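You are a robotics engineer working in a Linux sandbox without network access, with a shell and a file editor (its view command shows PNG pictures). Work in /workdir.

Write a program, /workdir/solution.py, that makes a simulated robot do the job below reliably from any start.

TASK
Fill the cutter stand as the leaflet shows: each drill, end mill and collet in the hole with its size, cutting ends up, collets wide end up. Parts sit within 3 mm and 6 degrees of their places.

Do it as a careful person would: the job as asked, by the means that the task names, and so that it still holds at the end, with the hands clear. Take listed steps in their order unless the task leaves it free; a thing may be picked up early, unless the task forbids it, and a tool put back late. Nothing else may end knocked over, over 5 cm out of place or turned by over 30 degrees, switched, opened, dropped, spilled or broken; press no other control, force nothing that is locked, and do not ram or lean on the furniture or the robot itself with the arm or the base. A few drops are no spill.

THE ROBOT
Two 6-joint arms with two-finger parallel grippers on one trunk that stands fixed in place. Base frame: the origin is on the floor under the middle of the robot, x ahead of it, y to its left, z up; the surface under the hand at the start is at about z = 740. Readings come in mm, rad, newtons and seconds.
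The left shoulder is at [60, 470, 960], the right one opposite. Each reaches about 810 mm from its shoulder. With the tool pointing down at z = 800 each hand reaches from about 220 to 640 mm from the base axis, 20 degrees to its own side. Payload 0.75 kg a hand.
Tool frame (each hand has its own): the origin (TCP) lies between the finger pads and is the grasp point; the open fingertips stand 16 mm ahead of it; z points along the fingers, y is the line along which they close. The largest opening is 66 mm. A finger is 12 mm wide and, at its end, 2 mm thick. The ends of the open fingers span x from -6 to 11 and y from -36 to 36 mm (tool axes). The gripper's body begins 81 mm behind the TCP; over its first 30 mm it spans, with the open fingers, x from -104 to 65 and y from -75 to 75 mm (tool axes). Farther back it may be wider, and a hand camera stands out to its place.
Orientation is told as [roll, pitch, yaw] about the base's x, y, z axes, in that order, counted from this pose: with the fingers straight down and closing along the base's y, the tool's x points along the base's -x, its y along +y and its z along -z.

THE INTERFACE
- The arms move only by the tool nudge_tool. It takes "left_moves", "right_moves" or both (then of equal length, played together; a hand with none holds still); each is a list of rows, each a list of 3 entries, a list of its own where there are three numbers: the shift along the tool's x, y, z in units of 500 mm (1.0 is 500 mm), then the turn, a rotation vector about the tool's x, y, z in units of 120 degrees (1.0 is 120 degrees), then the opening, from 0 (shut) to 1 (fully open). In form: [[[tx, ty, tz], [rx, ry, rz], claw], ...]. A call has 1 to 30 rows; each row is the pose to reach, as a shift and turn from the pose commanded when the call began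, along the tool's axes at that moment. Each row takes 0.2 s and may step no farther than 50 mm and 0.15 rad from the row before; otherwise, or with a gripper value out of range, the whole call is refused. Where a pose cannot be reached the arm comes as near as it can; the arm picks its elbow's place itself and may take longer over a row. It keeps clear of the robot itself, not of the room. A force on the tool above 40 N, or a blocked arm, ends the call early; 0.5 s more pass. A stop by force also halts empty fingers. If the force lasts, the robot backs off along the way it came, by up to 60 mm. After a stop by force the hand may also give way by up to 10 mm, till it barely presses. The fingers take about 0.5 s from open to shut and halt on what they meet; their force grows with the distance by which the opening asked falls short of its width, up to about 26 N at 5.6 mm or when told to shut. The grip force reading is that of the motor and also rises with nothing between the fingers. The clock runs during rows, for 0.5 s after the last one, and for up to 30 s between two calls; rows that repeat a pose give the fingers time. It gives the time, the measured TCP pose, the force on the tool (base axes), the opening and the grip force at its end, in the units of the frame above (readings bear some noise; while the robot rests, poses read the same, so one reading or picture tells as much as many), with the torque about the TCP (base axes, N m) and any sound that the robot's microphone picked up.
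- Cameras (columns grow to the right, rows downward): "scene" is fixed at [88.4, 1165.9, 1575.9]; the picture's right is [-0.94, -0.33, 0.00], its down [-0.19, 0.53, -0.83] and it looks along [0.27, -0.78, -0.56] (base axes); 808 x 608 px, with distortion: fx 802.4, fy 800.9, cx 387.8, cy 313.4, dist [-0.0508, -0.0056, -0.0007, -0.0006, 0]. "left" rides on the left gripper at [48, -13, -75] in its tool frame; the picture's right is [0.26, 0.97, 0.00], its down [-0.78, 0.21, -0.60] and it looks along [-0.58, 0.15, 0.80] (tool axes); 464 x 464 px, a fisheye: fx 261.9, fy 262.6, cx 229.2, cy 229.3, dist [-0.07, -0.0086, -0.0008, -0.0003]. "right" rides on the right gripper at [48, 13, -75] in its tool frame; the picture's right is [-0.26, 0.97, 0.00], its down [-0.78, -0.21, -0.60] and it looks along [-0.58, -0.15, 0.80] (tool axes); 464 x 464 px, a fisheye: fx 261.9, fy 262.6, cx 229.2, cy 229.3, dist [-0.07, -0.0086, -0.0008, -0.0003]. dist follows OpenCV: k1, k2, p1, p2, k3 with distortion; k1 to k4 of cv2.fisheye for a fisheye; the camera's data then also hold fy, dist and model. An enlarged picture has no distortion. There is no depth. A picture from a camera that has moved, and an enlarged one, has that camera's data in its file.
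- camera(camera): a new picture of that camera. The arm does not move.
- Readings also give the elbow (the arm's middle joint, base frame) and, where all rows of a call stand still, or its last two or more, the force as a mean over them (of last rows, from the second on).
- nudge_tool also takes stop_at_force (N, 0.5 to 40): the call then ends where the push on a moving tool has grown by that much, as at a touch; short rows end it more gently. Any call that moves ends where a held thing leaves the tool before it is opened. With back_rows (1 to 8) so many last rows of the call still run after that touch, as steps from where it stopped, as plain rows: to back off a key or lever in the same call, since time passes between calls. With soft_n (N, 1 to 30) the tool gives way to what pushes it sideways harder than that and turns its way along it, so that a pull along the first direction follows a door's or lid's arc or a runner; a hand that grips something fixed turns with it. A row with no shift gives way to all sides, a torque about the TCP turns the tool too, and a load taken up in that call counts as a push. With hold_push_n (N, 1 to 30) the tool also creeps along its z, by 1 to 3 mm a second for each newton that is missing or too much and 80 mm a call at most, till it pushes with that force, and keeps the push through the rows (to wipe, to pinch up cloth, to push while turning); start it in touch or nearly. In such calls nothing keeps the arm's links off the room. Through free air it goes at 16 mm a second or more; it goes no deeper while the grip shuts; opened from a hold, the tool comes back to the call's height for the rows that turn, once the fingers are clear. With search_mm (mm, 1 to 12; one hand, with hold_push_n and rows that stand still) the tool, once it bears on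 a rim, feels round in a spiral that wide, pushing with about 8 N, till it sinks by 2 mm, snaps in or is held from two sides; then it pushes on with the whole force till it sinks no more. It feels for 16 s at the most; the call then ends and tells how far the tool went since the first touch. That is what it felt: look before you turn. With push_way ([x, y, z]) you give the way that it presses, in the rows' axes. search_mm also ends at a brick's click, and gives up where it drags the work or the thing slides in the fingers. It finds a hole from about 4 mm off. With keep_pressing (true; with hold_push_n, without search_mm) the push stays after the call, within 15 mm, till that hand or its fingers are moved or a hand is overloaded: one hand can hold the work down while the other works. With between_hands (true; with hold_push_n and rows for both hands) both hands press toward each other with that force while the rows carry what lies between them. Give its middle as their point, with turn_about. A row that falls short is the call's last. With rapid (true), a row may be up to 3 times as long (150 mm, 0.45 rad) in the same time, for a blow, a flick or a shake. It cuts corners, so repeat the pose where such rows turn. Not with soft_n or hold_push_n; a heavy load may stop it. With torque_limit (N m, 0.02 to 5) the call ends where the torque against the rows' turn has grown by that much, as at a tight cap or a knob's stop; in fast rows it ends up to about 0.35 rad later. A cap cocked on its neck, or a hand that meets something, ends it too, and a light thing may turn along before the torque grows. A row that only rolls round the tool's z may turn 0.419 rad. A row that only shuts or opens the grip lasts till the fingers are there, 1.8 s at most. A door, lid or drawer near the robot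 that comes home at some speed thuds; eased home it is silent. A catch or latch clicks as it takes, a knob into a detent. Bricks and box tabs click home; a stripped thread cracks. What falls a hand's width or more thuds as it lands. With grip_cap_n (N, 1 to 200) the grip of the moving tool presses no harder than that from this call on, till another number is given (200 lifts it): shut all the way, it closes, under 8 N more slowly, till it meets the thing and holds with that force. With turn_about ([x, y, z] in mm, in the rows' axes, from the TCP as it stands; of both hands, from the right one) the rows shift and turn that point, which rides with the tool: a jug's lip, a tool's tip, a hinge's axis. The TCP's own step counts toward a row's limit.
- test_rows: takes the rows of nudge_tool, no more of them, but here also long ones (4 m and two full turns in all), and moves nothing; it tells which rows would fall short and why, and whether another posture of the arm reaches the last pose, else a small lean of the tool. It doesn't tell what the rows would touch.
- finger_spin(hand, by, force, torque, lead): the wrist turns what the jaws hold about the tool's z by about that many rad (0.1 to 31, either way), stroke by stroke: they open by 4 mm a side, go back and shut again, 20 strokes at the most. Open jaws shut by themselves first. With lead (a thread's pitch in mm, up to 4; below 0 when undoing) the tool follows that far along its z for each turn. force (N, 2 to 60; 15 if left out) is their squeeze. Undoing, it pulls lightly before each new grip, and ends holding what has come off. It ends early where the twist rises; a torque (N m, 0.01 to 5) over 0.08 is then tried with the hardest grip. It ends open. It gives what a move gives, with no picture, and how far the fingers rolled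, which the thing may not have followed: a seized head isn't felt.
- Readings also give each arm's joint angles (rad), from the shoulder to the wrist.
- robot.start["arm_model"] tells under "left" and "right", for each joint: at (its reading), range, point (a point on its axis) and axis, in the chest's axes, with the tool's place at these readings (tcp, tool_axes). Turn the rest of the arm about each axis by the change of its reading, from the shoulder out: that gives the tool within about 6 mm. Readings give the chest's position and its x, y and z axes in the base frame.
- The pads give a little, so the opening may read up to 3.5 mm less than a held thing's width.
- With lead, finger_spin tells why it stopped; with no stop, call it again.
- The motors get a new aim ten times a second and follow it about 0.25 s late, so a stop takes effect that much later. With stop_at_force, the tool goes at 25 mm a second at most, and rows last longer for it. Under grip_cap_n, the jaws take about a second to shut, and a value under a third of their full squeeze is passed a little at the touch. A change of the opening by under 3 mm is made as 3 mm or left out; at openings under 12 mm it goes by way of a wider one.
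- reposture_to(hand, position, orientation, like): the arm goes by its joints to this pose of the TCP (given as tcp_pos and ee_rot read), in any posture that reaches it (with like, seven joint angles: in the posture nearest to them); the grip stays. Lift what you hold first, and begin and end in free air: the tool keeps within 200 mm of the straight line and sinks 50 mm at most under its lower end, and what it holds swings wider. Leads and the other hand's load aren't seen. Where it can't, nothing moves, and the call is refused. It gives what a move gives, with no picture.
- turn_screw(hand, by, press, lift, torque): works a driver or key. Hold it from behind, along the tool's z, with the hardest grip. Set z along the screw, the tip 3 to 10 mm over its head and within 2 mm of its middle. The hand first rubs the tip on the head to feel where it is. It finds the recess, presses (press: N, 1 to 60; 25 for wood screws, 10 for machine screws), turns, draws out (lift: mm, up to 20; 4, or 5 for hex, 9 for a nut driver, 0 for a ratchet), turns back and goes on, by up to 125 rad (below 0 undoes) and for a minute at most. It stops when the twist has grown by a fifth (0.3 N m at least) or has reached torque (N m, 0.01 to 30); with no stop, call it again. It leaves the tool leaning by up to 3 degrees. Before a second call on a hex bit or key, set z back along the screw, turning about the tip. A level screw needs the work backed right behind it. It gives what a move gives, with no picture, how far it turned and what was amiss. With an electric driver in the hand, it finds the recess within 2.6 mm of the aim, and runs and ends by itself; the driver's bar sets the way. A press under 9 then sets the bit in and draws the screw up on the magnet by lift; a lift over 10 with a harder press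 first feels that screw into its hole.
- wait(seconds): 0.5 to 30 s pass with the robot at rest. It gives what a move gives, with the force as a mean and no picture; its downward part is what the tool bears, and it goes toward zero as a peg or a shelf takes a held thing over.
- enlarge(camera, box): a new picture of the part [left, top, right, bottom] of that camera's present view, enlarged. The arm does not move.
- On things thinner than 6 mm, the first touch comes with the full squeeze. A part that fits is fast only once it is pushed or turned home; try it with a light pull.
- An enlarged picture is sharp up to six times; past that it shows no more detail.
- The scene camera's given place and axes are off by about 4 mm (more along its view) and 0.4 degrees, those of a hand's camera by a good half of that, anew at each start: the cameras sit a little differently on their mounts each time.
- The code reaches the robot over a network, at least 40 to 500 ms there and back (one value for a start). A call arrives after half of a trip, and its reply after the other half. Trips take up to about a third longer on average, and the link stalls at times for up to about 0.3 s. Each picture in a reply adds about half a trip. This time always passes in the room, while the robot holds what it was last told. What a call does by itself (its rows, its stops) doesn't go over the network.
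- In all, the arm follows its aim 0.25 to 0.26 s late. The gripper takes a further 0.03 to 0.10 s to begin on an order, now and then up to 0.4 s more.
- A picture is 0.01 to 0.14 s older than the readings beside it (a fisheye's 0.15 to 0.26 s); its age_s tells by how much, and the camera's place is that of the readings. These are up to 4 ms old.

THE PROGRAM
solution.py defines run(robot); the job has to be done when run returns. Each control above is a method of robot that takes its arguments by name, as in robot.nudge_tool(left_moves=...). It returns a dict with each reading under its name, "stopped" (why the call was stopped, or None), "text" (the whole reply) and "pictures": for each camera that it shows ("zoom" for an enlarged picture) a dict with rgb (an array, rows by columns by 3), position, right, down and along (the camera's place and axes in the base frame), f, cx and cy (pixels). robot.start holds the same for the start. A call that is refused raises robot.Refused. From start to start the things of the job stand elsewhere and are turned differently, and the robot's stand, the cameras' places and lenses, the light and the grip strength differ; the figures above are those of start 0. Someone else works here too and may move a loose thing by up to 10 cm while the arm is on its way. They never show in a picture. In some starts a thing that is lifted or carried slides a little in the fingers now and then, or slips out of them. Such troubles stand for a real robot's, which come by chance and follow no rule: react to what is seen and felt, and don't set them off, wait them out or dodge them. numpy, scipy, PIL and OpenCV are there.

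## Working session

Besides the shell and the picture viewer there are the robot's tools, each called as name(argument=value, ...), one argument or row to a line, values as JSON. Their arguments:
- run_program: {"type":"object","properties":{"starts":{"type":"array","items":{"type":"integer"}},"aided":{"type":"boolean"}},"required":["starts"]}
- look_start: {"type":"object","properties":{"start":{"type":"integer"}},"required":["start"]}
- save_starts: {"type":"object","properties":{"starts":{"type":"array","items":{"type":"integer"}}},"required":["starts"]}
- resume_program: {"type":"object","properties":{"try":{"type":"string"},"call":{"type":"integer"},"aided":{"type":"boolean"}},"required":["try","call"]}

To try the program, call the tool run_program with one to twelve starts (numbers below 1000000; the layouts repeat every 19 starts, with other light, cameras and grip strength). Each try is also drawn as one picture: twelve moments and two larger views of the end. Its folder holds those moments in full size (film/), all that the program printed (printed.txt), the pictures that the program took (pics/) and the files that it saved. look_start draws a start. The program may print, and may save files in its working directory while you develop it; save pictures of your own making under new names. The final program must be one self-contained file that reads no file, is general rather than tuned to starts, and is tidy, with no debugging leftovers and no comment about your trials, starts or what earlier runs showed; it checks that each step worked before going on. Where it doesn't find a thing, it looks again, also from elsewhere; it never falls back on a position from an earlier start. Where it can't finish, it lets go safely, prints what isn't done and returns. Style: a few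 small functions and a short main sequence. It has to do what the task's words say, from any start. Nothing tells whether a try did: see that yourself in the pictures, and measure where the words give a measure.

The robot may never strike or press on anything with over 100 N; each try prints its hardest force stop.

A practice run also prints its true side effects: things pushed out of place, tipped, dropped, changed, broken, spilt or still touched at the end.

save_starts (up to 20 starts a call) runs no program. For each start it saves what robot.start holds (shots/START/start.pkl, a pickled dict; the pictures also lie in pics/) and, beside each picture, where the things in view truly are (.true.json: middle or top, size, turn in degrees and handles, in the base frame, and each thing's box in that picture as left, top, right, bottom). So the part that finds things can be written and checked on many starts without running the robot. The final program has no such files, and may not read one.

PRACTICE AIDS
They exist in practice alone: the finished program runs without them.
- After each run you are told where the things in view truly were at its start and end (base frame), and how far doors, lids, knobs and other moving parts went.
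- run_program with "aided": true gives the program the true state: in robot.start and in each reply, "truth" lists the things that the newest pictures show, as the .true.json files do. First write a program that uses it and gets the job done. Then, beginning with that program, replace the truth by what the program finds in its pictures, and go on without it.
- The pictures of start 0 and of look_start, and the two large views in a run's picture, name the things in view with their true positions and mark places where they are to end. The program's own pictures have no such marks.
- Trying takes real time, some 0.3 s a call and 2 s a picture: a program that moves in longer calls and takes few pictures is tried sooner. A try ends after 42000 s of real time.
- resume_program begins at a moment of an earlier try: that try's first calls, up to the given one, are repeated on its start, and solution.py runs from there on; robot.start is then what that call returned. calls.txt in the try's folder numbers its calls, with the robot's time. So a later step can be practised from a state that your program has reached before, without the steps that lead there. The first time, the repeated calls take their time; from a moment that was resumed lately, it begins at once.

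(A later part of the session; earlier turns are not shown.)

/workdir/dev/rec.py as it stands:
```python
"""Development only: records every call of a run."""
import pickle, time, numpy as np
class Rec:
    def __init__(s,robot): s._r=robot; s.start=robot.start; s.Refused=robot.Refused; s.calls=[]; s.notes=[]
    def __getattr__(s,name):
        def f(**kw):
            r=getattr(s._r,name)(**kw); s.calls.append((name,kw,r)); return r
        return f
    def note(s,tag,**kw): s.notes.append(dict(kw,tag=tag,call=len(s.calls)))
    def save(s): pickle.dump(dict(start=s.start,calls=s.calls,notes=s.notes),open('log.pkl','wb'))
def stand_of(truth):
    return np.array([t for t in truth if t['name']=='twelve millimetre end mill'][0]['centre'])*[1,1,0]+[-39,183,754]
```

run_program(
  starts=[130,131,132,133,134,135,136,137,138,139,140,141],
)

```text
start 130: the program ran to its end; ended at 1577 s after 687 calls; force stops 0; side effects: none; picture: runs/033_start130/film.png
truly, at the start (base frame, mm): six millimetre collet middle [417.0, -273.0, 771.0], turned 106.0 degrees; eight millimetre collet middle [459.0, -360.0, 771.0], turned -69.0 degrees; ten millimetre collet middle [380.0, -180.0, 771.0], turned -90.0 degrees; twelve millimetre collet middle [361.0, -136.0, 771.0], turned -76.0 degrees; fourteen millimetre collet middle [385.0, -42.0, 771.0], turned -133.0 degrees; sixteen millimetre collet middle [473.0, -281.0, 771.0], turned -176.0 degrees; six millimetre end mill middle [548.0, -193.0, 770.0], turned -90.0 degrees; eight millimetre end mill middle [548.0, -353.0, 772.0], turned -90.0 degrees; ten millimetre end mill middle [548.0, -273.0, 773.0], turned -90.0 degrees; twelve millimetre end mill middle [548.0, -153.0, 774.0], turned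 -90.0 degrees; fourteen millimetre end mill middle [548.0, -313.0, 776.0], turned -90.0 degrees; sixteen millimetre end mill middle [548.0, -233.0, 777.0], turned -90.0 degrees; six millimetre jobber drill middle [464.0, 383.0, 770.0], turned -90.0 degrees; seven millimetre jobber drill middle [469.0, 243.0, 771.0], turned -90.0 degrees; eight millimetre jobber drill middle [472.0, 313.0, 772.0], turned -90.0 degrees; nine millimetre jobber drill middle [474.0, 418.0, 772.0], turned -90.0 degrees
truly, at the end (base frame, mm): six millimetre collet middle [468.0, 135.0, 779.0], turned -173.0 degrees; eight millimetre collet middle [468.0, 93.0, 779.0], turned 32.0 degrees; ten millimetre collet middle [468.0, 51.0, 779.0], turned -20.0 degrees; twelve millimetre collet middle [467.0, 9.0, 779.0], turned -29.0 degrees; fourteen millimetre collet middle [468.0, -34.0, 779.0], turned -123.0 degrees; sixteen millimetre collet middle [468.0, -75.0, 779.0], turned -136.0 degrees; six millimetre end mill middle [518.0, 135.0, 798.0], turned 164.0 degrees; eight millimetre end mill middle [518.0, 93.0, 801.0], turned -6.0 degrees; ten millimetre end mill middle [518.0, 51.0, 806.0], turned -9.0 degrees; twelve millimetre end mill middle [518.0, 9.0, 811.0], turned -24.0 degrees; fourteen millimetre end mill middle [517.0, -33.0, 813.0], turned 75.0 degrees; sixteen millimetre end mill middle [518.0, -75.0, 816.0], turned 128.0 degrees; six millimetre jobber drill middle [568.0, 141.0, 820.0], turned -88.0 degrees; seven millimetre jobber drill middle [568.0, 104.0, 828.0], turned -99.0 degrees; eight millimetre jobber drill middle [568.0, 67.0, 832.0], turned -90.0 degrees; nine millimetre jobber drill middle [568.0, 30.0, 836.0], turned -104.0 degrees
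All parts stand in their holes.

start 131: the program ran to its end; ended at 1342 s after 621 calls; force stops 0; side effects: none; picture: runs/033_start131/film.png
truly, at the start (base frame, mm): six millimetre collet middle [330.0, -360.0, 771.0], turned -90.0 degrees; eight millimetre collet middle [377.0, -404.0, 771.0], turned -103.0 degrees; ten millimetre collet middle [348.0, -159.0, 771.0], turned 85.0 degrees; twelve millimetre collet middle [300.0, -300.0, 771.0], turned 136.0 degrees; fourteen millimetre collet middle [585.0, -262.0, 771.0], turned 45.0 degrees; sixteen millimetre collet middle [302.0, -221.0, 771.0], turned -108.0 degrees; six millimetre end mill middle [498.0, -243.0, 770.0], turned -90.0 degrees; eight millimetre end mill middle [498.0, -403.0, 772.0], turned -90.0 degrees; ten millimetre end mill middle [498.0, -323.0, 773.0], turned -90.0 degrees; twelve millimetre end mill middle [498.0, -203.0, 774.0], turned -90.0 degrees; fourteen millimetre end mill middle [498.0, -363.0, 776.0], turned -90.0 degrees; sixteen millimetre end mill middle [498.0, -283.0, 777.0], turned -90.0 degrees; six millimetre jobber drill middle [414.0, 333.0, 770.0], turned -90.0 degrees; seven millimetre jobber drill middle [419.0, 193.0, 771.0], turned -90.0 degrees; eight millimetre jobber drill middle [422.0, 263.0, 772.0], turned -90.0 degrees; nine millimetre jobber drill middle [424.0, 368.0, 772.0], turned -90.0 degrees
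truly, at the end (base frame, mm): six millimetre collet middle [418.0, 85.0, 779.0], turned -20.0 degrees; eight millimetre collet middle [417.0, 43.0, 779.0], turned -53.0 degrees; ten millimetre collet middle [417.0, 1.0, 779.0], turned 95.0 degrees; twelve millimetre collet middle [417.0, -41.0, 779.0], turned 175.0 degrees; fourteen millimetre collet middle [418.0, -83.0, 779.0], turned 75.0 degrees; sixteen millimetre collet middle [417.0, -125.0, 779.0], turned -97.0 degrees; six millimetre end mill middle [468.0, 85.0, 798.0], turned -4.0 degrees; eight millimetre end mill middle [467.0, 43.0, 801.0], turned -11.0 degrees; ten millimetre end mill middle [467.0, 1.0, 806.0], turned 140.0 degrees; twelve millimetre end mill middle [467.0, -41.0, 811.0], turned 115.0 degrees; fourteen millimetre end mill middle [467.0, -83.0, 813.0], turned -124.0 degrees; sixteen millimetre end mill middle [467.0, -125.0, 816.0], turned -110.0 degrees; six millimetre jobber drill middle [517.0, 91.0, 820.0], turned -88.0 degrees; seven millimetre jobber drill middle [517.0, 54.0, 828.0], turned -104.0 degrees; eight millimetre jobber drill middle [517.0, 17.0, 832.0], turned -107.0 degrees; nine millimetre jobber drill middle [517.0, -20.0, 836.0], turned -106.0 degrees
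All parts stand in their holes.

start 132: the program ran to its end; ended at 1551 s after 670 calls; force stops 0; side effects: none; picture: runs/033_start132/film.png
truly, at the start (base frame, mm): six millimetre collet middle [380.0, -260.0, 771.0], turned -90.0 degrees; eight millimetre collet middle [637.0, -228.0, 771.0], turned 142.0 degrees; ten millimetre collet middle [390.0, 10.0, 771.0], turned -165.0 degrees; twelve millimetre collet middle [473.0, -257.0, 771.0], turned -176.0 degrees; fourteen millimetre collet middle [472.0, -129.0, 771.0], turned -80.0 degrees; sixteen millimetre collet middle [380.0, -195.0, 771.0], turned -90.0 degrees; six millimetre end mill middle [548.0, -143.0, 770.0], turned -90.0 degrees; eight millimetre end mill middle [548.0, -303.0, 772.0], turned -90.0 degrees; ten millimetre end mill middle [548.0, -223.0, 773.0], turned -90.0 degrees; twelve millimetre end mill middle [548.0, -103.0, 774.0], turned -90.0 degrees; fourteen millimetre end mill middle [548.0, -263.0, 776.0], turned -90.0 degrees; sixteen millimetre end mill middle [548.0, -183.0, 777.0], turned -90.0 degrees; six millimetre jobber drill middle [465.0, 433.0, 770.0], turned -90.0 degrees; seven millimetre jobber drill middle [469.0, 293.0, 771.0], turned -90.0 degrees; eight millimetre jobber drill middle [472.0, 363.0, 772.0], turned -90.0 degrees; nine millimetre jobber drill middle [474.0, 468.0, 772.0], turned -90.0 degrees
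truly, at the end (base frame, mm): six millimetre collet middle [467.0, 185.0, 779.0], turned -58.0 degrees; eight millimetre collet middle [467.0, 143.0, 779.0], turned 171.0 degrees; ten millimetre collet middle [467.0, 101.0, 779.0], turned -155.0 degrees; twelve millimetre collet middle [467.0, 59.0, 779.0], turned -166.0 degrees; fourteen millimetre collet middle [467.0, 17.0, 779.0], turned -74.0 degrees; sixteen millimetre collet middle [467.0, -25.0, 779.0], turned -70.0 degrees; eight millimetre end mill middle [517.0, 143.0, 801.0], turned -2.0 degrees; ten millimetre end mill middle [517.0, 101.0, 806.0], turned -27.0 degrees; twelve millimetre end mill middle [517.0, 59.0, 811.0], turned -34.0 degrees; fourteen millimetre end mill middle [517.0, 17.0, 813.0], turned -29.0 degrees; sixteen millimetre end mill middle [517.0, -25.0, 816.0], turned 136.0 degrees; six millimetre jobber drill middle [568.0, 191.0, 820.0], turned -90.0 degrees; seven millimetre jobber drill middle [567.0, 154.0, 828.0], turned -90.0 degrees; eight millimetre jobber drill middle [567.0, 117.0, 832.0], turned -95.0 degrees; nine millimetre jobber drill middle [567.0, 80.0, 836.0], turned -95.0 degrees; ten millimetre jobber drill middle [567.0, 43.0, 840.0], turned -90.0 degrees
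All parts stand in their holes.

start 133: the program ran to its end; ended at 1728 s after 681 calls; force stops 0; side effects: none; picture: runs/033_start133/film.png
truly, at the start (base frame, mm): six millimetre collet middle [366.0, -21.0, 771.0], turned -143.0 degrees; eight millimetre collet middle [634.0, -175.0, 771.0], turned -105.0 degrees; ten millimetre collet middle [380.0, -80.0, 771.0], turned -90.0 degrees; twelve millimetre collet middle [388.0, -257.0, 771.0], turned -177.0 degrees; fourteen millimetre collet middle [487.0, -93.0, 771.0], turned 131.0 degrees; sixteen millimetre collet middle [380.0, -145.0, 771.0], turned -90.0 degrees; six millimetre end mill middle [548.0, -93.0, 770.0], turned -90.0 degrees; eight millimetre end mill middle [548.0, -253.0, 772.0], turned -90.0 degrees; ten millimetre end mill middle [548.0, -173.0, 773.0], turned -90.0 degrees; twelve millimetre end mill middle [548.0, -53.0, 774.0], turned -90.0 degrees; fourteen millimetre end mill middle [548.0, -213.0, 776.0], turned -90.0 degrees; sixteen millimetre end mill middle [548.0, -133.0, 777.0], turned -90.0 degrees; six millimetre jobber drill middle [464.0, 483.0, 770.0], turned -90.0 degrees; seven millimetre jobber drill middle [469.0, 343.0, 771.0], turned -90.0 degrees; eight millimetre jobber drill middle [472.0, 413.0, 772.0], turned -90.0 degrees; nine millimetre jobber drill middle [474.0, 518.0, 772.0], turned -90.0 degrees
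truly, at the end (base frame, mm): six millimetre collet middle [467.0, 235.0, 779.0], turned -124.0 degrees; eight millimetre collet middle [467.0, 193.0, 779.0], turned -85.0 degrees; ten millimetre collet middle [467.0, 151.0, 779.0], turned -55.0 degrees; twelve millimetre collet middle [467.0, 109.0, 779.0], turned -137.0 degrees; fourteen millimetre collet middle [467.0, 67.0, 779.0], turned 145.0 degrees; sixteen millimetre collet middle [467.0, 25.0, 779.0], turned -70.0 degrees; six millimetre end mill middle [517.0, 235.0, 798.0], turned 1.0 degrees; eight millimetre end mill middle [517.0, 193.0, 801.0], turned 1.0 degrees; ten millimetre end mill middle [517.0, 151.0, 806.0], turned -19.0 degrees; twelve millimetre end mill middle [517.0, 109.0, 811.0], turned -48.0 degrees; fourteen millimetre end mill middle [517.0, 67.0, 813.0], turned 90.0 degrees; sixteen millimetre end mill middle [517.0, 25.0, 816.0], turned 84.0 degrees; six millimetre jobber drill middle [567.0, 241.0, 820.0], turned -91.0 degrees; seven millimetre jobber drill middle [567.0, 204.0, 828.0], turned -92.0 degrees; eight millimetre jobber drill middle [567.0, 167.0, 832.0], turned -95.0 degrees; nine millimetre jobber drill middle [567.0, 130.0, 836.0], turned -92.0 degrees
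All parts stand in their holes.

start 134: the program ran to its end; ended at 1545 s after 704 calls; force stops 0; side effects: none; picture: runs/033_start134/film.png
truly, at the start (base frame, mm): six millimetre collet middle [301.0, -327.0, 771.0], turned 175.0 degrees; eight millimetre collet middle [395.0, -245.0, 771.0], turned -90.0 degrees; ten millimetre collet middle [577.0, -218.0, 771.0], turned -22.0 degrees; twelve millimetre collet middle [576.0, -279.0, 771.0], turned -174.0 degrees; fourteen millimetre collet middle [349.0, -23.0, 771.0], turned 0.0 degrees; sixteen millimetre collet middle [330.0, -245.0, 771.0], turned -90.0 degrees; six millimetre end mill middle [498.0, -193.0, 770.0], turned -90.0 degrees; eight millimetre end mill middle [498.0, -353.0, 772.0], turned -90.0 degrees; ten millimetre end mill middle [498.0, -273.0, 773.0], turned -90.0 degrees; twelve millimetre end mill middle [498.0, -153.0, 774.0], turned -90.0 degrees; fourteen millimetre end mill middle [498.0, -313.0, 776.0], turned -90.0 degrees; sixteen millimetre end mill middle [498.0, -233.0, 777.0], turned -90.0 degrees; six millimetre jobber drill middle [414.0, 383.0, 770.0], turned -90.0 degrees; seven millimetre jobber drill middle [419.0, 243.0, 771.0], turned -90.0 degrees; eight millimetre jobber drill middle [422.0, 313.0, 772.0], turned -90.0 degrees; nine millimetre jobber drill middle [424.0, 418.0, 772.0], turned -90.0 degrees
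truly, at the end (base frame, mm): six millimetre collet middle [418.0, 135.0, 779.0], turned -97.0 degrees; eight millimetre collet middle [417.0, 93.0, 779.0], turned -65.0 degrees; ten millimetre collet middle [417.0, 51.0, 779.0], turned 8.0 degrees; twelve millimetre collet middle [417.0, 9.0, 779.0], turned -144.0 degrees; fourteen millimetre collet middle [418.0, -33.0, 779.0], turned 0.0 degrees; sixteen millimetre collet middle [417.0, -75.0, 779.0], turned -70.0 degrees; six millimetre end mill middle [468.0, 135.0, 798.0], turned 175.0 degrees; eight millimetre end mill middle [468.0, 93.0, 801.0], turned -13.0 degrees; ten millimetre end mill middle [468.0, 51.0, 806.0], turned 113.0 degrees; twelve millimetre end mill middle [467.0, 9.0, 811.0], turned -25.0 degrees; fourteen millimetre end mill middle [467.0, -33.0, 813.0], turned -23.0 degrees; sixteen millimetre end mill middle [467.0, -75.0, 816.0], turned 97.0 degrees; six millimetre jobber drill middle [518.0, 141.0, 820.0], turned -89.0 degrees; seven millimetre jobber drill middle [518.0, 104.0, 828.0], turned -98.0 degrees; eight millimetre jobber drill middle [518.0, 67.0, 832.0], turned -102.0 degrees; nine millimetre jobber drill middle [518.0, 30.0, 836.0], turned -96.0 degrees
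Trouble: the left arm stopped: stopped in row 12 (left hand): the held thing left the tool; the commanded pose is now the measured one
All parts stand in their holes.

start 135: the program ran to its end; ended at 1613 s after 691 calls; force stops 0; side effects: none; picture: runs/033_start135/film.png
truly, at the start (base frame, mm): six millimetre collet middle [313.0, -195.0, 771.0], turned 144.0 degrees; eight millimetre collet middle [345.0, -95.0, 771.0], turned -90.0 degrees; ten millimetre collet middle [287.0, 138.0, 771.0], turned -128.0 degrees; twelve millimetre collet middle [542.0, -202.0, 771.0], turned 84.0 degrees; fourteen millimetre collet middle [345.0, -30.0, 771.0], turned -90.0 degrees; sixteen millimetre collet middle [280.0, -95.0, 771.0], turned -90.0 degrees; six millimetre end mill middle [448.0, -43.0, 770.0], turned -90.0 degrees; eight millimetre end mill middle [448.0, -203.0, 772.0], turned -90.0 degrees; ten millimetre end mill middle [448.0, -123.0, 773.0], turned -90.0 degrees; twelve millimetre end mill middle [448.0, -3.0, 774.0], turned -90.0 degrees; fourteen millimetre end mill middle [448.0, -163.0, 776.0], turned -90.0 degrees; sixteen millimetre end mill middle [448.0, -83.0, 777.0], turned -90.0 degrees; six millimetre jobber drill middle [364.0, 533.0, 770.0], turned -90.0 degrees; seven millimetre jobber drill middle [369.0, 393.0, 771.0], turned -90.0 degrees; eight millimetre jobber drill middle [372.0, 463.0, 772.0], turned -90.0 degrees; nine millimetre jobber drill middle [374.0, 568.0, 772.0], turned -90.0 degrees
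truly, at the end (base frame, mm): six millimetre collet middle [367.0, 285.0, 779.0], turned -156.0 degrees; eight millimetre collet middle [367.0, 244.0, 779.0], turned -50.0 degrees; ten millimetre collet middle [367.0, 201.0, 779.0], turned 172.0 degrees; twelve millimetre collet middle [367.0, 159.0, 779.0], turned -24.0 degrees; fourteen millimetre collet middle [367.0, 118.0, 779.0], turned -60.0 degrees; sixteen millimetre collet middle [367.0, 75.0, 779.0], turned 30.0 degrees; six millimetre end mill middle [417.0, 285.0, 798.0], turned 22.0 degrees; eight millimetre end mill middle [417.0, 243.0, 801.0], turned 164.0 degrees; ten millimetre end mill middle [417.0, 201.0, 806.0], turned 141.0 degrees; twelve millimetre end mill middle [417.0, 159.0, 811.0], turned 125.0 degrees; fourteen millimetre end mill middle [417.0, 117.0, 813.0], turned -86.0 degrees; sixteen millimetre end mill middle [417.0, 75.0, 816.0], turned -179.0 degrees; six millimetre jobber drill middle [467.0, 291.0, 820.0], turned -91.0 degrees; seven millimetre jobber drill middle [467.0, 254.0, 828.0], turned -95.0 degrees; eight millimetre jobber drill middle [467.0, 217.0, 832.0], turned -90.0 degrees; nine millimetre jobber drill middle [467.0, 180.0, 836.0], turned -86.0 degrees
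Trouble: the 12 mm collet is not where it was
All parts stand in their holes.

start 136: the program ran to its end; ended at 4173 s after 2053 calls; force stops 0; side effects: none; picture: runs/033_start136/film.png
truly, at the start (base frame, mm): six millimetre collet middle [330.0, -310.0, 771.0], turned -90.0 degrees; eight millimetre collet middle [568.0, -355.0, 771.0], turned -28.0 degrees; ten millimetre collet middle [346.0, -42.0, 771.0], turned 65.0 degrees; twelve millimetre collet middle [594.0, -276.0, 771.0], turned 62.0 degrees; fourteen millimetre collet middle [359.0, -205.0, 771.0], turned 134.0 degrees; sixteen millimetre collet middle [399.0, -352.0, 771.0], turned -59.0 degrees; six millimetre end mill middle [498.0, -193.0, 770.0], turned -90.0 degrees; eight millimetre end mill middle [498.0, -353.0, 772.0], turned -90.0 degrees; ten millimetre end mill middle [498.0, -273.0, 773.0], turned -90.0 degrees; twelve millimetre end mill middle [498.0, -153.0, 774.0], turned -90.0 degrees; fourteen millimetre end mill middle [498.0, -313.0, 776.0], turned -90.0 degrees; sixteen millimetre end mill middle [498.0, -233.0, 777.0], turned -90.0 degrees; six millimetre jobber drill middle [414.0, 383.0, 770.0], turned -90.0 degrees; seven millimetre jobber drill middle [419.0, 243.0, 771.0], turned -90.0 degrees; eight millimetre jobber drill middle [422.0, 313.0, 772.0], turned -90.0 degrees; nine millimetre jobber drill middle [424.0, 418.0, 772.0], turned -90.0 degrees
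truly, at the end (base frame, mm): six millimetre collet middle [417.0, 135.0, 779.0], turned -10.0 degrees; eight millimetre collet middle [417.0, 93.0, 779.0], turned 168.0 degrees; ten millimetre collet middle [417.0, 51.0, 779.0], turned 90.0 degrees; twelve millimetre collet middle [417.0, 9.0, 779.0], turned 102.0 degrees; fourteen millimetre collet middle [417.0, -33.0, 779.0], turned 153.0 degrees; sixteen millimetre collet middle [477.0, -428.0, 752.0], turned 171.0 degrees; six millimetre end mill middle [467.0, 135.0, 798.0], turned 4.0 degrees; eight millimetre end mill middle [467.0, 93.0, 801.0], turned -9.0 degrees; ten millimetre end mill middle [467.0, 51.0, 806.0], turned 126.0 degrees; twelve millimetre end mill middle [467.0, 9.0, 811.0], turned 81.0 degrees; fourteen millimetre end mill middle [467.0, -33.0, 813.0], turned -92.0 degrees; sixteen millimetre end mill middle [467.0, -75.0, 816.0], turned 69.0 degrees; six millimetre jobber drill middle [517.0, 141.0, 820.0], turned -89.0 degrees; seven millimetre jobber drill middle [517.0, 104.0, 828.0], turned -95.0 degrees; eight millimetre jobber drill middle [517.0, 67.0, 832.0], turned -104.0 degrees; nine millimetre jobber drill middle [517.0, 30.0, 836.0], turned -94.0 degrees
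Trouble: the right arm stopped: stopped in row 10 (right hand): the held thing left the tool; the commanded pose is now the measured one
Trouble: the right arm stopped: stopped in row 9 (right hand): the held thing left the tool; the commanded pose is now the measured one
Trouble: the right arm stopped: stopped in row 7 (right hand): the held thing left the tool; the commanded pose is now the measured one
Trouble: the 16 mm collet is not to be found
Trouble: the 16 mm collet is not to be found
Trouble: the 16 mm collet is not to be found
Trouble: the 16 mm collet is not to be found
Trouble: the 16 mm collet is not to be found
Trouble: the 16 mm collet is not to be found
Trouble: the 16 mm collet is not to be found
Trouble: the 16 mm collet is not to be found
Trouble: the 16 mm collet is not to be found
Trouble: the 16 mm collet is not to be found
Trouble: the 16 mm collet is not to be found
Not in the stand: 16 mm collet

start 137: the program ran to its end; ended at 1747 s after 711 calls; force stops 0; side effects: none; picture: runs/033_start137/film.png
truly, at the start (base frame, mm): six millimetre collet middle [316.0, -305.0, 771.0], turned 84.0 degrees; eight millimetre collet middle [269.0, -305.0, 771.0], turned -154.0 degrees; ten millimetre collet middle [516.0, 1.0, 771.0], turned -129.0 degrees; twelve millimetre collet middle [373.0, -290.0, 771.0], turned 144.0 degrees; fourteen millimetre collet middle [277.0, -56.0, 771.0], turned 151.0 degrees; sixteen millimetre collet middle [280.0, -195.0, 771.0], turned -90.0 degrees; six millimetre end mill middle [448.0, -143.0, 770.0], turned -90.0 degrees; eight millimetre end mill middle [448.0, -303.0, 772.0], turned -90.0 degrees; ten millimetre end mill middle [448.0, -223.0, 773.0], turned -90.0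 degrees; twelve millimetre end mill middle [448.0, -103.0, 774.0], turned -90.0 degrees; fourteen millimetre end mill middle [448.0, -263.0, 776.0], turned -90.0 degrees; sixteen millimetre end mill middle [448.0, -183.0, 777.0], turned -90.0 degrees; six millimetre jobber drill middle [364.0, 433.0, 770.0], turned -90.0 degrees; seven millimetre jobber drill middle [369.0, 293.0, 771.0], turned -90.0 degrees; eight millimetre jobber drill middle [372.0, 363.0, 772.0], turned -90.0 degrees; nine millimetre jobber drill middle [374.0, 468.0, 772.0], turned -90.0 degrees
truly, at the end (base frame, mm): six millimetre collet middle [367.0, 185.0, 779.0], turned 174.0 degrees; eight millimetre collet middle [367.0, 143.0, 779.0], turned -45.0 degrees; ten millimetre collet middle [367.0, 101.0, 779.0], turned -116.0 degrees; twelve millimetre collet middle [367.0, 59.0, 779.0], turned 174.0 degrees; fourteen millimetre collet middle [367.0, 17.0, 779.0], turned -106.0 degrees; sixteen millimetre collet middle [367.0, -25.0, 779.0], turned -20.0 degrees; six millimetre end mill middle [417.0, 185.0, 798.0], turned -7.0 degrees; eight millimetre end mill middle [417.0, 143.0, 801.0], turned 175.0 degrees; ten millimetre end mill middle [417.0, 101.0, 806.0], turned 166.0 degrees; twelve millimetre end mill middle [417.0, 59.0, 811.0], turned 141.0 degrees; fourteen millimetre end mill middle [417.0, 17.0, 813.0], turned -86.0 degrees; sixteen millimetre end mill middle [417.0, -25.0, 816.0], turned -85.0 degrees; six millimetre jobber drill middle [467.0, 191.0, 820.0], turned -90.0 degrees; seven millimetre jobber drill middle [467.0, 154.0, 828.0], turned -95.0 degrees; eight millimetre jobber drill middle [467.0, 117.0, 832.0], turned -99.0 degrees; nine millimetre jobber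 drill middle [467.0, 80.0, 836.0], turned -90.0 degrees
Trouble: the 14 mm end mill is not where it was
Trouble: the 14 mm collet is not where it was
All parts stand in their holes.

start 138: the program ran to its end; ended at 1708 s after 684 calls; force stops 0; side effects: none; picture: runs/033_start138/film.png
truly, at the start (base frame, mm): six millimetre collet middle [380.0, -260.0, 771.0], turned -90.0 degrees; eight millimetre collet middle [445.0, -195.0, 771.0], turned -90.0 degrees; ten millimetre collet middle [380.0, -130.0, 771.0], turned -90.0 degrees; twelve millimetre collet middle [467.0, -310.0, 771.0], turned 6.0 degrees; fourteen millimetre collet middle [415.0, -84.0, 771.0], turned 167.0 degrees; sixteen millimetre collet middle [380.0, -195.0, 771.0], turned -90.0 degrees; six millimetre end mill middle [548.0, -143.0, 770.0], turned -90.0 degrees; eight millimetre end mill middle [548.0, -303.0, 772.0], turned -90.0 degrees; ten millimetre end mill middle [548.0, -223.0, 773.0], turned -90.0 degrees; twelve millimetre end mill middle [548.0, -103.0, 774.0], turned -90.0 degrees; fourteen millimetre end mill middle [548.0, -263.0, 776.0], turned -90.0 degrees; sixteen millimetre end mill middle [548.0, -183.0, 777.0], turned -90.0 degrees; six millimetre jobber drill middle [464.0, 433.0, 770.0], turned -90.0 degrees; seven millimetre jobber drill middle [469.0, 293.0, 771.0], turned -90.0 degrees; eight millimetre jobber drill middle [472.0, 363.0, 772.0], turned -90.0 degrees; nine millimetre jobber drill middle [474.0, 468.0, 772.0], turned -90.0 degrees
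truly, at the end (base frame, mm): six millimetre collet middle [467.0, 185.0, 779.0], turned -60.0 degrees; eight millimetre collet middle [467.0, 143.0, 779.0], turned -70.0 degrees; ten millimetre collet middle [467.0, 101.0, 779.0], turned -35.0 degrees; twelve millimetre collet middle [467.0, 59.0, 779.0], turned 37.0 degrees; fourteen millimetre collet middle [467.0, 17.0, 779.0], turned -153.0 degrees; sixteen millimetre collet middle [467.0, -25.0, 779.0], turned -70.0 degrees; six millimetre end mill middle [517.0, 185.0, 798.0], turned 159.0 degrees; eight millimetre end mill middle [517.0, 143.0, 801.0], turned -6.0 degrees; ten millimetre end mill middle [517.0, 101.0, 806.0], turned -3.0 degrees; twelve millimetre end mill middle [517.0, 59.0, 811.0], turned -23.0 degrees; fourteen millimetre end mill middle [517.0, 17.0, 813.0], turned 87.0 degrees; sixteen millimetre end mill middle [517.0, -25.0, 816.0], turned 116.0 degrees; six millimetre jobber drill middle [567.0, 191.0, 820.0], turned -90.0 degrees; seven millimetre jobber drill middle [567.0, 154.0, 828.0], turned -95.0 degrees; eight millimetre jobber drill middle [567.0, 117.0, 832.0], turned -96.0 degrees; nine millimetre jobber drill middle [567.0, 80.0, 836.0], turned -96.0 degrees
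All parts stand in their holes.

start 139: the program ran to its end; ended at 1983 s after 842 calls; force stops 0; side effects: none; picture: runs/033_start139/film.png
truly, at the start (base frame, mm): six millimetre collet middle [280.0, -210.0, 771.0], turned -90.0 degrees; eight millimetre collet middle [369.0, -257.0, 771.0], turned -70.0 degrees; ten millimetre collet middle [290.0, 34.0, 771.0], turned -158.0 degrees; twelve millimetre collet middle [267.0, -15.0, 771.0], turned -88.0 degrees; fourteen millimetre collet middle [293.0, 89.0, 771.0], turned 134.0 degrees; sixteen millimetre collet middle [316.0, -260.0, 771.0], turned 59.0 degrees; six millimetre end mill middle [448.0, -93.0, 770.0], turned -90.0 degrees; eight millimetre end mill middle [448.0, -253.0, 772.0], turned -90.0 degrees; ten millimetre end mill middle [448.0, -173.0, 773.0], turned -90.0 degrees; twelve millimetre end mill middle [448.0, -53.0, 774.0], turned -90.0 degrees; fourteen millimetre end mill middle [448.0, -213.0, 776.0], turned -90.0 degrees; sixteen millimetre end mill middle [448.0, -133.0, 777.0], turned -90.0 degrees; six millimetre jobber drill middle [364.0, 483.0, 770.0], turned -90.0 degrees; seven millimetre jobber drill middle [369.0, 343.0, 771.0], turned -90.0 degrees; eight millimetre jobber drill middle [372.0, 413.0, 772.0], turned -90.0 degrees; nine millimetre jobber drill middle [374.0, 518.0, 772.0], turned -90.0 degrees
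truly, at the end (base frame, mm): six millimetre collet middle [367.0, 235.0, 779.0], turned 0.0 degrees; eight millimetre collet middle [373.0, -299.0, 757.0], turned 79.0 degrees; ten millimetre collet middle [367.0, 151.0, 779.0], turned -45.0 degrees; twelve millimetre collet middle [367.0, 109.0, 779.0], turned 37.0 degrees; fourteen millimetre collet middle [367.0, 67.0, 779.0], turned 133.0 degrees; sixteen millimetre collet middle [367.0, 25.0, 779.0], turned 81.0 degrees; six millimetre end mill middle [417.0, 235.0, 798.0], turned 3.0 degrees; eight millimetre end mill middle [417.0, 193.0, 801.0], turned 176.0 degrees; ten millimetre end mill middle [417.0, 151.0, 806.0], turned 172.0 degrees; twelve millimetre end mill middle [417.0, 109.0, 811.0], turned 141.0 degrees; fourteen millimetre end mill middle [417.0, 67.0, 813.0], turned -91.0 degrees; sixteen millimetre end mill middle [417.0, 25.0, 816.0], turned -94.0 degrees; six millimetre jobber drill middle [467.0, 241.0, 820.0], turned -91.0 degrees; seven millimetre jobber drill middle [467.0, 204.0, 828.0], turned -90.0 degrees; eight millimetre jobber drill middle [467.0, 167.0, 832.0], turned -101.0 degrees; nine millimetre jobber drill middle [467.0, 130.0, 836.0], turned -90.0 degrees
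Trouble: the right arm stopped: stopped in row 8 (right hand): the held thing left the tool; the commanded pose is now the measured one
Trouble: the fingers shut to 20.0 mm on the 8 mm collet
Trouble: the fingers shut to 19.8 mm on the 8 mm collet
Trouble: the fingers shut to 20.0 mm on the 8 mm collet
Trouble: the fingers shut to 19.6 mm on the 8 mm collet
Trouble: the fingers shut to 19.8 mm on the 8 mm collet
Trouble: the fingers shut to 19.6 mm on the 8 mm collet
Trouble: the fingers shut to 19.8 mm on the 8 mm collet
Trouble: the fingers shut to 19.8 mm on the 8 mm collet
Trouble: the fingers shut to 19.6 mm on the 8 mm collet
Trouble: the fingers shut to 20.0 mm on the 8 mm collet
Trouble: the fingers shut to 19.8 mm on the 8 mm collet
Not in the stand: 8 mm collet

start 140: the program ran to its end; ended at 610 s after 313 calls; force stops 0; side effects: new drill is still touched; picture: runs/033_start140/film.png
truly, at the start (base frame, mm): six millimetre collet middle [420.0, -353.0, 771.0], turned -171.0 degrees; eight millimetre collet middle [445.0, -245.0, 771.0], turned -90.0 degrees; ten millimetre collet middle [474.0, -192.0, 771.0], turned -127.0 degrees; twelve millimetre collet middle [445.0, -310.0, 771.0], turned -90.0 degrees; fourteen millimetre collet middle [384.0, -89.0, 771.0], turned -21.0 degrees; sixteen millimetre collet middle [371.0, -356.0, 771.0], turned -165.0 degrees; six millimetre end mill middle [548.0, -193.0, 770.0], turned -90.0 degrees; eight millimetre end mill middle [548.0, -353.0, 772.0], turned -90.0 degrees; ten millimetre end mill middle [548.0, -273.0, 773.0], turned -90.0 degrees; twelve millimetre end mill middle [548.0, -153.0, 774.0], turned -90.0 degrees; fourteen millimetre end mill middle [548.0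, -313.0, 776.0], turned -90.0 degrees; sixteen millimetre end mill middle [548.0, -233.0, 777.0], turned -90.0 degrees; six millimetre jobber drill middle [464.0, 383.0, 770.0], turned -90.0 degrees; seven millimetre jobber drill middle [469.0, 243.0, 771.0], turned -90.0 degrees; eight millimetre jobber drill middle [472.0, 313.0, 772.0], turned -90.0 degrees; nine millimetre jobber drill middle [474.0, 418.0, 772.0], turned -90.0 degrees
truly, at the end (base frame, mm): six millimetre collet middle [420.0, -353.0, 771.0], turned -171.0 degrees; eight millimetre collet middle [445.0, -245.0, 771.0], turned -90.0 degrees; ten millimetre collet middle [474.0, -192.0, 771.0], turned -127.0 degrees; twelve millimetre collet middle [445.0, -310.0, 771.0], turned -90.0 degrees; fourteen millimetre collet middle [384.0, -89.0, 771.0], turned -21.0 degrees; sixteen millimetre collet middle [371.0, -356.0, 771.0], turned -165.0 degrees; six millimetre end mill middle [548.0, -193.0, 770.0], turned -90.0 degrees; eight millimetre end mill middle [548.0, -353.0, 772.0], turned -90.0 degrees; ten millimetre end mill middle [548.0, -273.0, 773.0], turned -90.0 degrees; twelve millimetre end mill middle [548.0, -153.0, 774.0], turned -90.0 degrees; fourteen millimetre end mill middle [548.0, -313.0, 776.0], turned -90.0 degrees; sixteen millimetre end mill middle [548.0, -233.0, 777.0], turned -90.0 degrees; six millimetre jobber drill middle [567.0, 141.0, 820.0], turned -92.0 degrees; seven millimetre jobber drill middle [567.0, 104.0, 828.0], turned -95.0 degrees; eight millimetre jobber drill middle [567.0, 67.0, 832.0], turned -101.0 degrees; nine millimetre jobber drill middle [567.0, 30.0, 836.0], turned -103.0 degrees
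Trouble: the 12 mm drill has left the fingers
Trouble: the 12 mm drill has left the fingers
Trouble: the 12 mm drill has left the fingers
Trouble: the 12 mm drill has left the fingers
Trouble: the 12 mm drill has left the fingers
Trouble: the 12 mm drill has left the fingers
Trouble: the 12 mm drill has left the fingers
Trouble: the 12 mm drill has left the fingers
Trouble: the 12 mm drill has left the fingers
Trouble: the 12 mm drill has left the fingers
Trouble: the 12 mm drill has left the fingers
Trouble: the 12 mm drill has left the fingers
Trouble: the 12 mm drill has left the fingers
Trouble: the 12 mm drill has left the fingers
Trouble: the 12 mm drill has left the fingers
Trouble: the 12 mm drill has left the fingers
Trouble: the 12 mm drill has left the fingers
Trouble: the 12 mm drill has left the fingers
Trouble: the 12 mm drill has left the fingers
Trouble: the 12 mm drill has left the fingers
Trouble: the 12 mm drill has left the fingers
Trouble: the 12 mm drill has left the fingers
Trouble: the 12 mm drill has left the fingers
Trouble: the 12 mm drill has left the fingers
Trouble: the 12 mm drill has left the fingers
Trouble: the 12 mm drill has left the fingers
Trouble: the 12 mm drill has left the fingers
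Trouble: the 12 mm drill has left the fingers
Trouble: the 12 mm drill has left the fingers
Giving up: there is no safe place for the 12 mm drill
Not in the stand: 12 mm drill, 11 mm drill, 10 mm drill, 16 mm end mill, 14 mm end mill, 12 mm end mill, 10 mm end mill, 8 mm end mill, 6 mm end mill, 6 mm collet, 8 mm collet, 10 mm collet, 12 mm collet, 14 mm collet, 16 mm collet

start 141: the program ran to its end; ended at 1605 s after 673 calls; force stops 0; side effects: none; picture: runs/033_start141/film.png
truly, at the start (base frame, mm): six millimetre collet middle [567.0, -324.0, 771.0], turned -64.0 degrees; eight millimetre collet middle [358.0, -334.0, 771.0], turned 31.0 degrees; ten millimetre collet middle [332.0, -180.0, 771.0], turned -173.0 degrees; twelve millimetre collet middle [572.0, -398.0, 771.0], turned -39.0 degrees; fourteen millimetre collet middle [570.0, -137.0, 771.0], turned -168.0 degrees; sixteen millimetre collet middle [302.0, -297.0, 771.0], turned -78.0 degrees; six millimetre end mill middle [498.0, -243.0, 770.0], turned -90.0 degrees; eight millimetre end mill middle [498.0, -403.0, 772.0], turned -90.0 degrees; ten millimetre end mill middle [498.0, -323.0, 773.0], turned -90.0 degrees; twelve millimetre end mill middle [498.0, -203.0, 774.0], turned -90.0 degrees; fourteen millimetre end mill middle [498.0, -363.0, 776.0], turned -90.0 degrees; sixteen millimetre end mill middle [498.0, -283.0, 777.0], turned -90.0 degrees; six millimetre jobber drill middle [414.0, 333.0, 770.0], turned -90.0 degrees; seven millimetre jobber drill middle [419.0, 193.0, 771.0], turned -90.0 degrees; eight millimetre jobber drill middle [422.0, 263.0, 772.0], turned -90.0 degrees; nine millimetre jobber drill middle [424.0, 368.0, 772.0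], turned -90.0 degrees
truly, at the end (base frame, mm): six millimetre collet middle [417.0, 85.0, 779.0], turned -28.0 degrees; eight millimetre collet middle [417.0, 43.0, 779.0], turned 80.0 degrees; ten millimetre collet middle [417.0, 1.0, 779.0], turned -157.0 degrees; twelve millimetre collet middle [417.0, -41.0, 779.0], turned 11.0 degrees; fourteen millimetre collet middle [417.0, -83.0, 779.0], turned -167.0 degrees; sixteen millimetre collet middle [417.0, -125.0, 779.0], turned -38.0 degrees; six millimetre end mill middle [467.0, 85.0, 798.0], turned -10.0 degrees; eight millimetre end mill middle [467.0, 43.0, 801.0], turned 150.0 degrees; ten millimetre end mill middle [467.0, 1.0, 806.0], turned 151.0 degrees; twelve millimetre end mill middle [467.0, -41.0, 811.0], turned 121.0 degrees; fourteen millimetre end mill middle [467.0, -83.0, 813.0], turned -105.0 degrees; sixteen millimetre end mill middle [467.0, -125.0, 816.0], turned -17.0 degrees; six millimetre jobber drill middle [517.0, 91.0, 820.0], turned -87.0 degrees; seven millimetre jobber drill middle [517.0, 54.0, 828.0], turned -101.0 degrees; eight millimetre jobber drill middle [517.0, 17.0, 832.0], turned -108.0 degrees; nine millimetre jobber drill middle [517.0, -20.0, 836.0], turned -105.0 degrees
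Trouble: the left arm stopped: stopped in row 12 (left hand): the held thing left the tool; the commanded pose is now the measured one
All parts stand in their holes.
```

```bash
cd /workdir && ls runs/033_start140 runs/033_start140/film && ls runs/033_start140/pics | tail -5 && tail -45 runs/033_start140/calls.txt | cut -c1-260 && cat dev/spy.py && cat dev/replay.py dev/show.py
```

```text
runs/033_start140:
calls.txt
film
film.png
pics
printed.txt
solution.py

runs/033_start140/film:
00_0s.png
01_26s.png
02_58s.png
03_90s.png
04_120s.png
05_157s.png
06_196s.png
07_249s.png
08_318s.png
09_401s.png
10_502s.png
11_610s.png
290_left.png
294_left.json
294_left.png
299_left.json
299_left.png
269 544.5 s wait
270 547.1 s nudge_tool
271 548.2 s wait
272 549.3 s wait
273 551.0 s wait
274 552.1 s wait
275 553.8 s wait
276 554.9 s wait
277 556.6 s wait
278 557.7 s wait
279 559.4 s wait
280 560.5 s wait
281 562.2 s wait
282 563.3 s wait
283 565.1 s wait
284 566.1 s wait
285 567.9 s wait
286 569.0 s wait
287 570.7 s wait
288 571.8 s wait
289 573.5 s wait
290 574.7 s wait
291 576.4 s wait
292 577.5 s wait
293 579.2 s wait
294 580.3 s wait
295 582.0 s wait
296 583.1 s wait
297 584.8 s wait
298 585.9 s wait
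299 587.6 s wait
300 588.7 s wait
301 590.4 s wait
302 591.5 s wait
303 593.2 s wait
304 594.3 s wait
305 596.0 s wait
306 597.1 s wait
307 598.9 s wait
308 599.9 s wait
309 601.6 s wait
310 602.7 s wait
311 604.5 s wait
312 605.5 s wait
313 610.0 s nudge_tool
"""Development only: runs core with logging of its steps."""
import sys; sys.path.insert(0,'/workdir/dev')
import core, traceback, time, pickle
from core import *
from rec import *
np.set_printoptions(precision=1,suppress=True,linewidth=200)
W=dict(zip(range(6,17),'six seven eight nine ten eleven twelve thirteen fourteen fifteen sixteen'.split()))
def true_of(truth,p):
    n=f"{W[p.size]} millimetre {'jobber drill' if p.kind==DRILL else p.kind}"
    return next((t for t in truth or [] if t['name']==n),None)
import copy
def desc(g):
    ax=axis_of(g); t=-g[0,0]/ax[0]; return '%.0f/%.0f/%.0f'%(t,np.degrees(np.arctan2(-ax[2],-ax[0])),(g[0]+t*ax)[2])
def snapshot(arms):
    parts=arms[0].parts
    return copy.deepcopy(dict(parts=[dict(p.__dict__) for p in parts],arms=[dict({k:v for k,v in a.__dict__.items() if k not in('robot','parts','other','held','reply')},held=None if a.held is None else parts.index(a.held)) for a in arms]))
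def restore(C,robot,snap):
    parts=[C.Part(d['kind'],d['size']) for d in snap['parts']]
    for p,d in zip(parts,snap['parts']):
        p.__dict__.update(copy.deepcopy(d))
        if 'taken_from' in d: p.first_place=d['taken_from']; p.lost_at=None if isinstance(d['last_seen'],tuple) else d['last_seen']
    arms=[C.Arm(robot,s,parts) for s in('left','right')]; arms[0].other,arms[1].other=arms[::-1]
    for a,d in zip(arms,snap['arms']): a.__dict__.update(copy.deepcopy(d)); a.held=None if d['held'] is None else parts[d['held']]
    return arms,parts
def resumed(run,call,main):
    def m(C,robot,say):
        L=pickle.load(open(f'/workdir/runs/{run}/snaps.pkl','rb')); robot.start=L['start']
        arms,parts=restore(C,robot,L['snaps'][call]); arms[0].reply=arms[1].reply=robot.wait(seconds=.5)
        main(C,robot,say,arms,parts)
    return spy(m,run)
def spy(main=None,source=None):
  def run(robot):
    import importlib; importlib.reload(core); C=core
    robot=Rec(robot); out=open('out.txt','w'); t0=time.time()
    def say(*a): print(f'[{len(robot.calls)}]',*a,file=out,flush=True)
    def pr(*a): say('PRINT',*a); print(*a)
    C.print=pr
    start=pickle.load(open(f'/workdir/runs/{source}/snaps.pkl','rb'))['start'] if source else robot.start; snaps={}
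    S=stand_of(start['truth'])+[.6,0,0] if start.get('truth') else None
    def err(p,ends):
        for c in robot.calls[::-1][:3]:
            t=true_of(c[2].get('truth'),p)
            if t and S is not None: return 'err',np.array(t['centre'])-S-ends.mean(0),'dtilt %.0f'%(t['tilt']-np.degrees(np.arccos(np.clip(axis_of(ends)[2],-1,1))))
        return ()
    def hook(obj,name,after=None,before=None):
        f=getattr(obj,name)
        def g(*a,**k):
            if before: before(*a,**k)
            r=f(*a,**k)
            if after: after(r,*a,**k)
            return r
        setattr(obj,name,g)
    st={'ctx':None,'fit':[]}
    def viewed(v,arm,pic):
        robot.note('view',side=arm.side,ctx=st['ctx'],lens=pic,place=v.place,tool=v.tool,opening=v.opening,tint=v.tint,held=arm.held and (arm.held.kind,arm.held.size),grasp=arm.grasp,
                   parts={(p.kind,p.size):(p.ends,p.seated) for p in arm.parts},S=S); st['v']=v
    hook(C.Arm,'view_of',viewed)
    def learnt(r,arm,v,*a,**k):
        n=robot.notes[-1]
        if n['tag']=='view' and n['lens'] is v.lens: n['place'],n['tool']=v.place,v.tool
    hook(C.Arm,'learn',learnt)
    for name in ('calibrate','look_at','check_place','check_grasp','shows_seated','has_swivelled'):
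        hook(C,name,before=lambda *a,name=name,**k: st.update(ctx=(name,*[(x.kind,x.size) for x in a if isinstance(x,C.Part)]),fit=[]))
    hook(C.ShankFit,'use_sides',lambda r,*a: st['fit'].append(round(float(r),2))); hook(C.ShankFit,'use_outer_rim',lambda r,*a: st['fit'].append(round(float(r),2))); hook(C.ShankFit,'use_first_rim',lambda r,*a: r or st['fit'].append('norim'))
    hook(C,'trace_bar',lambda r,*a: st.update(bar=r)); hook(C,'find_bores',lambda r,*a: st.update(bores=r))
    hook(C,'calibrate',lambda r,arm: say('cal',arm.side,len(arm.sightings),arm.errors[18:21]))
    hook(C,'look_at',before=lambda arms,spot,known: say('look',spot))
    hook(C,'identify_collet',lambda p,arm,top: say('  collet',p,top[:2],[(round(b,1),round(float(s),2)) for _,b,s in st['bores']],*(err(p,p.ends) if p else ())))
    def cut(p,arm,bar):
        b=st['bar']; say('  cutter',p,bar.ends[:,:2].ravel(),b and b.whole,*(('dL %.1f dw %.1f'%(np.linalg.norm(np.diff(C.resting_ends(arm,st['v'],b.ends,p),axis=0))-p.length,b.width-p.size),*err(p,p.ends)) if p else ()))
    hook(C,'identify_cutter',cut)
    hook(C,'take',before=lambda arm,p,g: say('take',arm.side[0],p,p.ends.ravel(),desc(g)))
    hook(C,'check_place',lambda r,arm,p,T: say('  pre',st['fit'],*err(p,p.ends)))
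    hook(C,'close_on',lambda r,arm,p: say('  gap',arm.side[0],arm.reading('finger_gap')))
    hook(C,'check_grasp',before=lambda arm,*a: st.update(g=arm.grasp),after=lambda r,arm,*a: say('  held',arm.side[0],st['fit'],'foot moved',arm.grasp[0]-st['g'][0],'gap',arm.reading('finger_gap'),*err(arm.held,apply(arm.tool(),arm.grasp))))
    hook(C,'sink',lambda r,arm,*a: say('  sink',r,'stirred' if st.pop('stir',0) else '',apply(arm.tool(),arm.grasp[0])-arm.held.hole))
    hook(C.Arm,'stir',lambda *a: st.update(stir=1)); hook(C.ShankFit,'add',lambda r,f,*a: st.update(x=f.x*f.spread*[1,57,1,57,1]))
    hook(C,'has_swivelled',lambda r,arm: arm.held.kind==COLLET or say('  swivelled',r,st['fit'],st['x']))
    hook(C,'shows_seated',lambda r,arm,p: say('  seated',p,r,st['fit'],*err(p,p.home())))
    hook(C,'hand_over',before=lambda *a: say('  hand over')); hook(C,'relay_spot',lambda e,arm: say('  set down',e.ravel()))
    hook(C,'locate_fallen',lambda r,arm,pt,reach: say('  fallen? %.2f'%r[0],r[1].mean(0),'heading %.0f'%np.degrees(np.arctan2(*axis_of(r[1])[1::-1]))))
    for name in ('step_home','step_aside'): hook(C,name,before=lambda arms,p: snaps.update({len(robot.calls):snapshot(arms)}))
    def sent(*a,**k):
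        t=robot.calls[-1][2]['text']
        for line in t.split('\n'):
            if any(w in line for w in ('heard','leant','stopped in','out of reach')): say('  !!',line[:200])
    f=C.Arm.send
    def send(self,*a,**k):
        try: f(self,*a,**k)
        finally: sent()
    C.Arm.send=send
    try: (main or (lambda C,r,say: C.run(r)))(C,robot,say)
    except Exception: say(traceback.format_exc()); print('CRASH',traceback.format_exc()[-400:])
    finally: say('real time %.0f'%(time.time()-t0)); robot.save(); pickle.dump(dict(start=start,snaps=snaps),open('snaps.pkl','wb'))
  return run
"""Replays a logged run through core (as long as the calls come in the same order)."""
import sys; sys.path.insert(0,'/workdir/dev')
import core,pickle,numpy as np,glob
from core import *
from mont import *
np.set_printoptions(precision=2,suppress=True,linewidth=200)
def load(r): return pickle.load(open(glob.glob(f'/workdir/runs/{r}*/log.pkl')[0] if '_' not in r else f'/workdir/runs/{r}/log.pkl','rb'))
class End(BaseException): pass
class Fake:
    class Refused(Exception): pass
    def __init__(s,L,upto): s.start=L['start']; s.calls=L['calls'][:upto]; s.i=0
    def __getattr__(s,name):
        def f(**kw):
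            if s.i>=len(s.calls) or s.calls[s.i][0]!=name: raise End
            s.i+=1; return s.calls[s.i-1][2]
        return f
def replay(r,upto):
    L=load(r); robot=Fake(L,upto); got={}
    f=core.fill_stand
    def g(robot,arms,parts): got.update(arms=arms,P={(p.kind,p.size):p for p in parts}); f(robot,arms,parts)
    core.fill_stand=g
    try: core.run(robot)
    except End: pass
    core.fill_stand=f; print('replayed',robot.i)
    return got['arms'],got['P']
def view(n):
    v=View(n['lens'],n['place']); v.tool,v.opening,v.tint=n['tool'],n['opening'],n['tint']; return v
"""usage: show.py run first last [pics]"""
from replay import *
r,a,b=sys.argv[1],int(sys.argv[2]),int(sys.argv[3]); L=load(r); ims=[];lab=[]
np.set_printoptions(precision=1,suppress=True,linewidth=200)
for k in range(a,b+1):
    n,kw,x=L['calls'][k-1]
    for c,p in x.get('pictures',{}).items(): ims.append(p['rgb']); lab.append('%d %s'%(k,c))
    if len(sys.argv)>4: continue
    side=[s for s in('left','right') if s+'_moves' in kw]
    print(k,n[:5],*[(s[0],len(kw[s+'_moves'])) for s in side],*[f"{s[0]} {x[s+'_tcp_pos']} F{x[s+'_wrist_force']} gap {x[s+'_finger_gap']} {x[s+'_grip_force']}N" for s in('left','right') if s+'_tcp_pos' in x],x.get('stopped') or '',[l[:90] for l in x['text'].split('\n') if 'heard' in l] or '')
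if ims: mont(ims,min(len(ims),5),'a',(380,380),lab)
```

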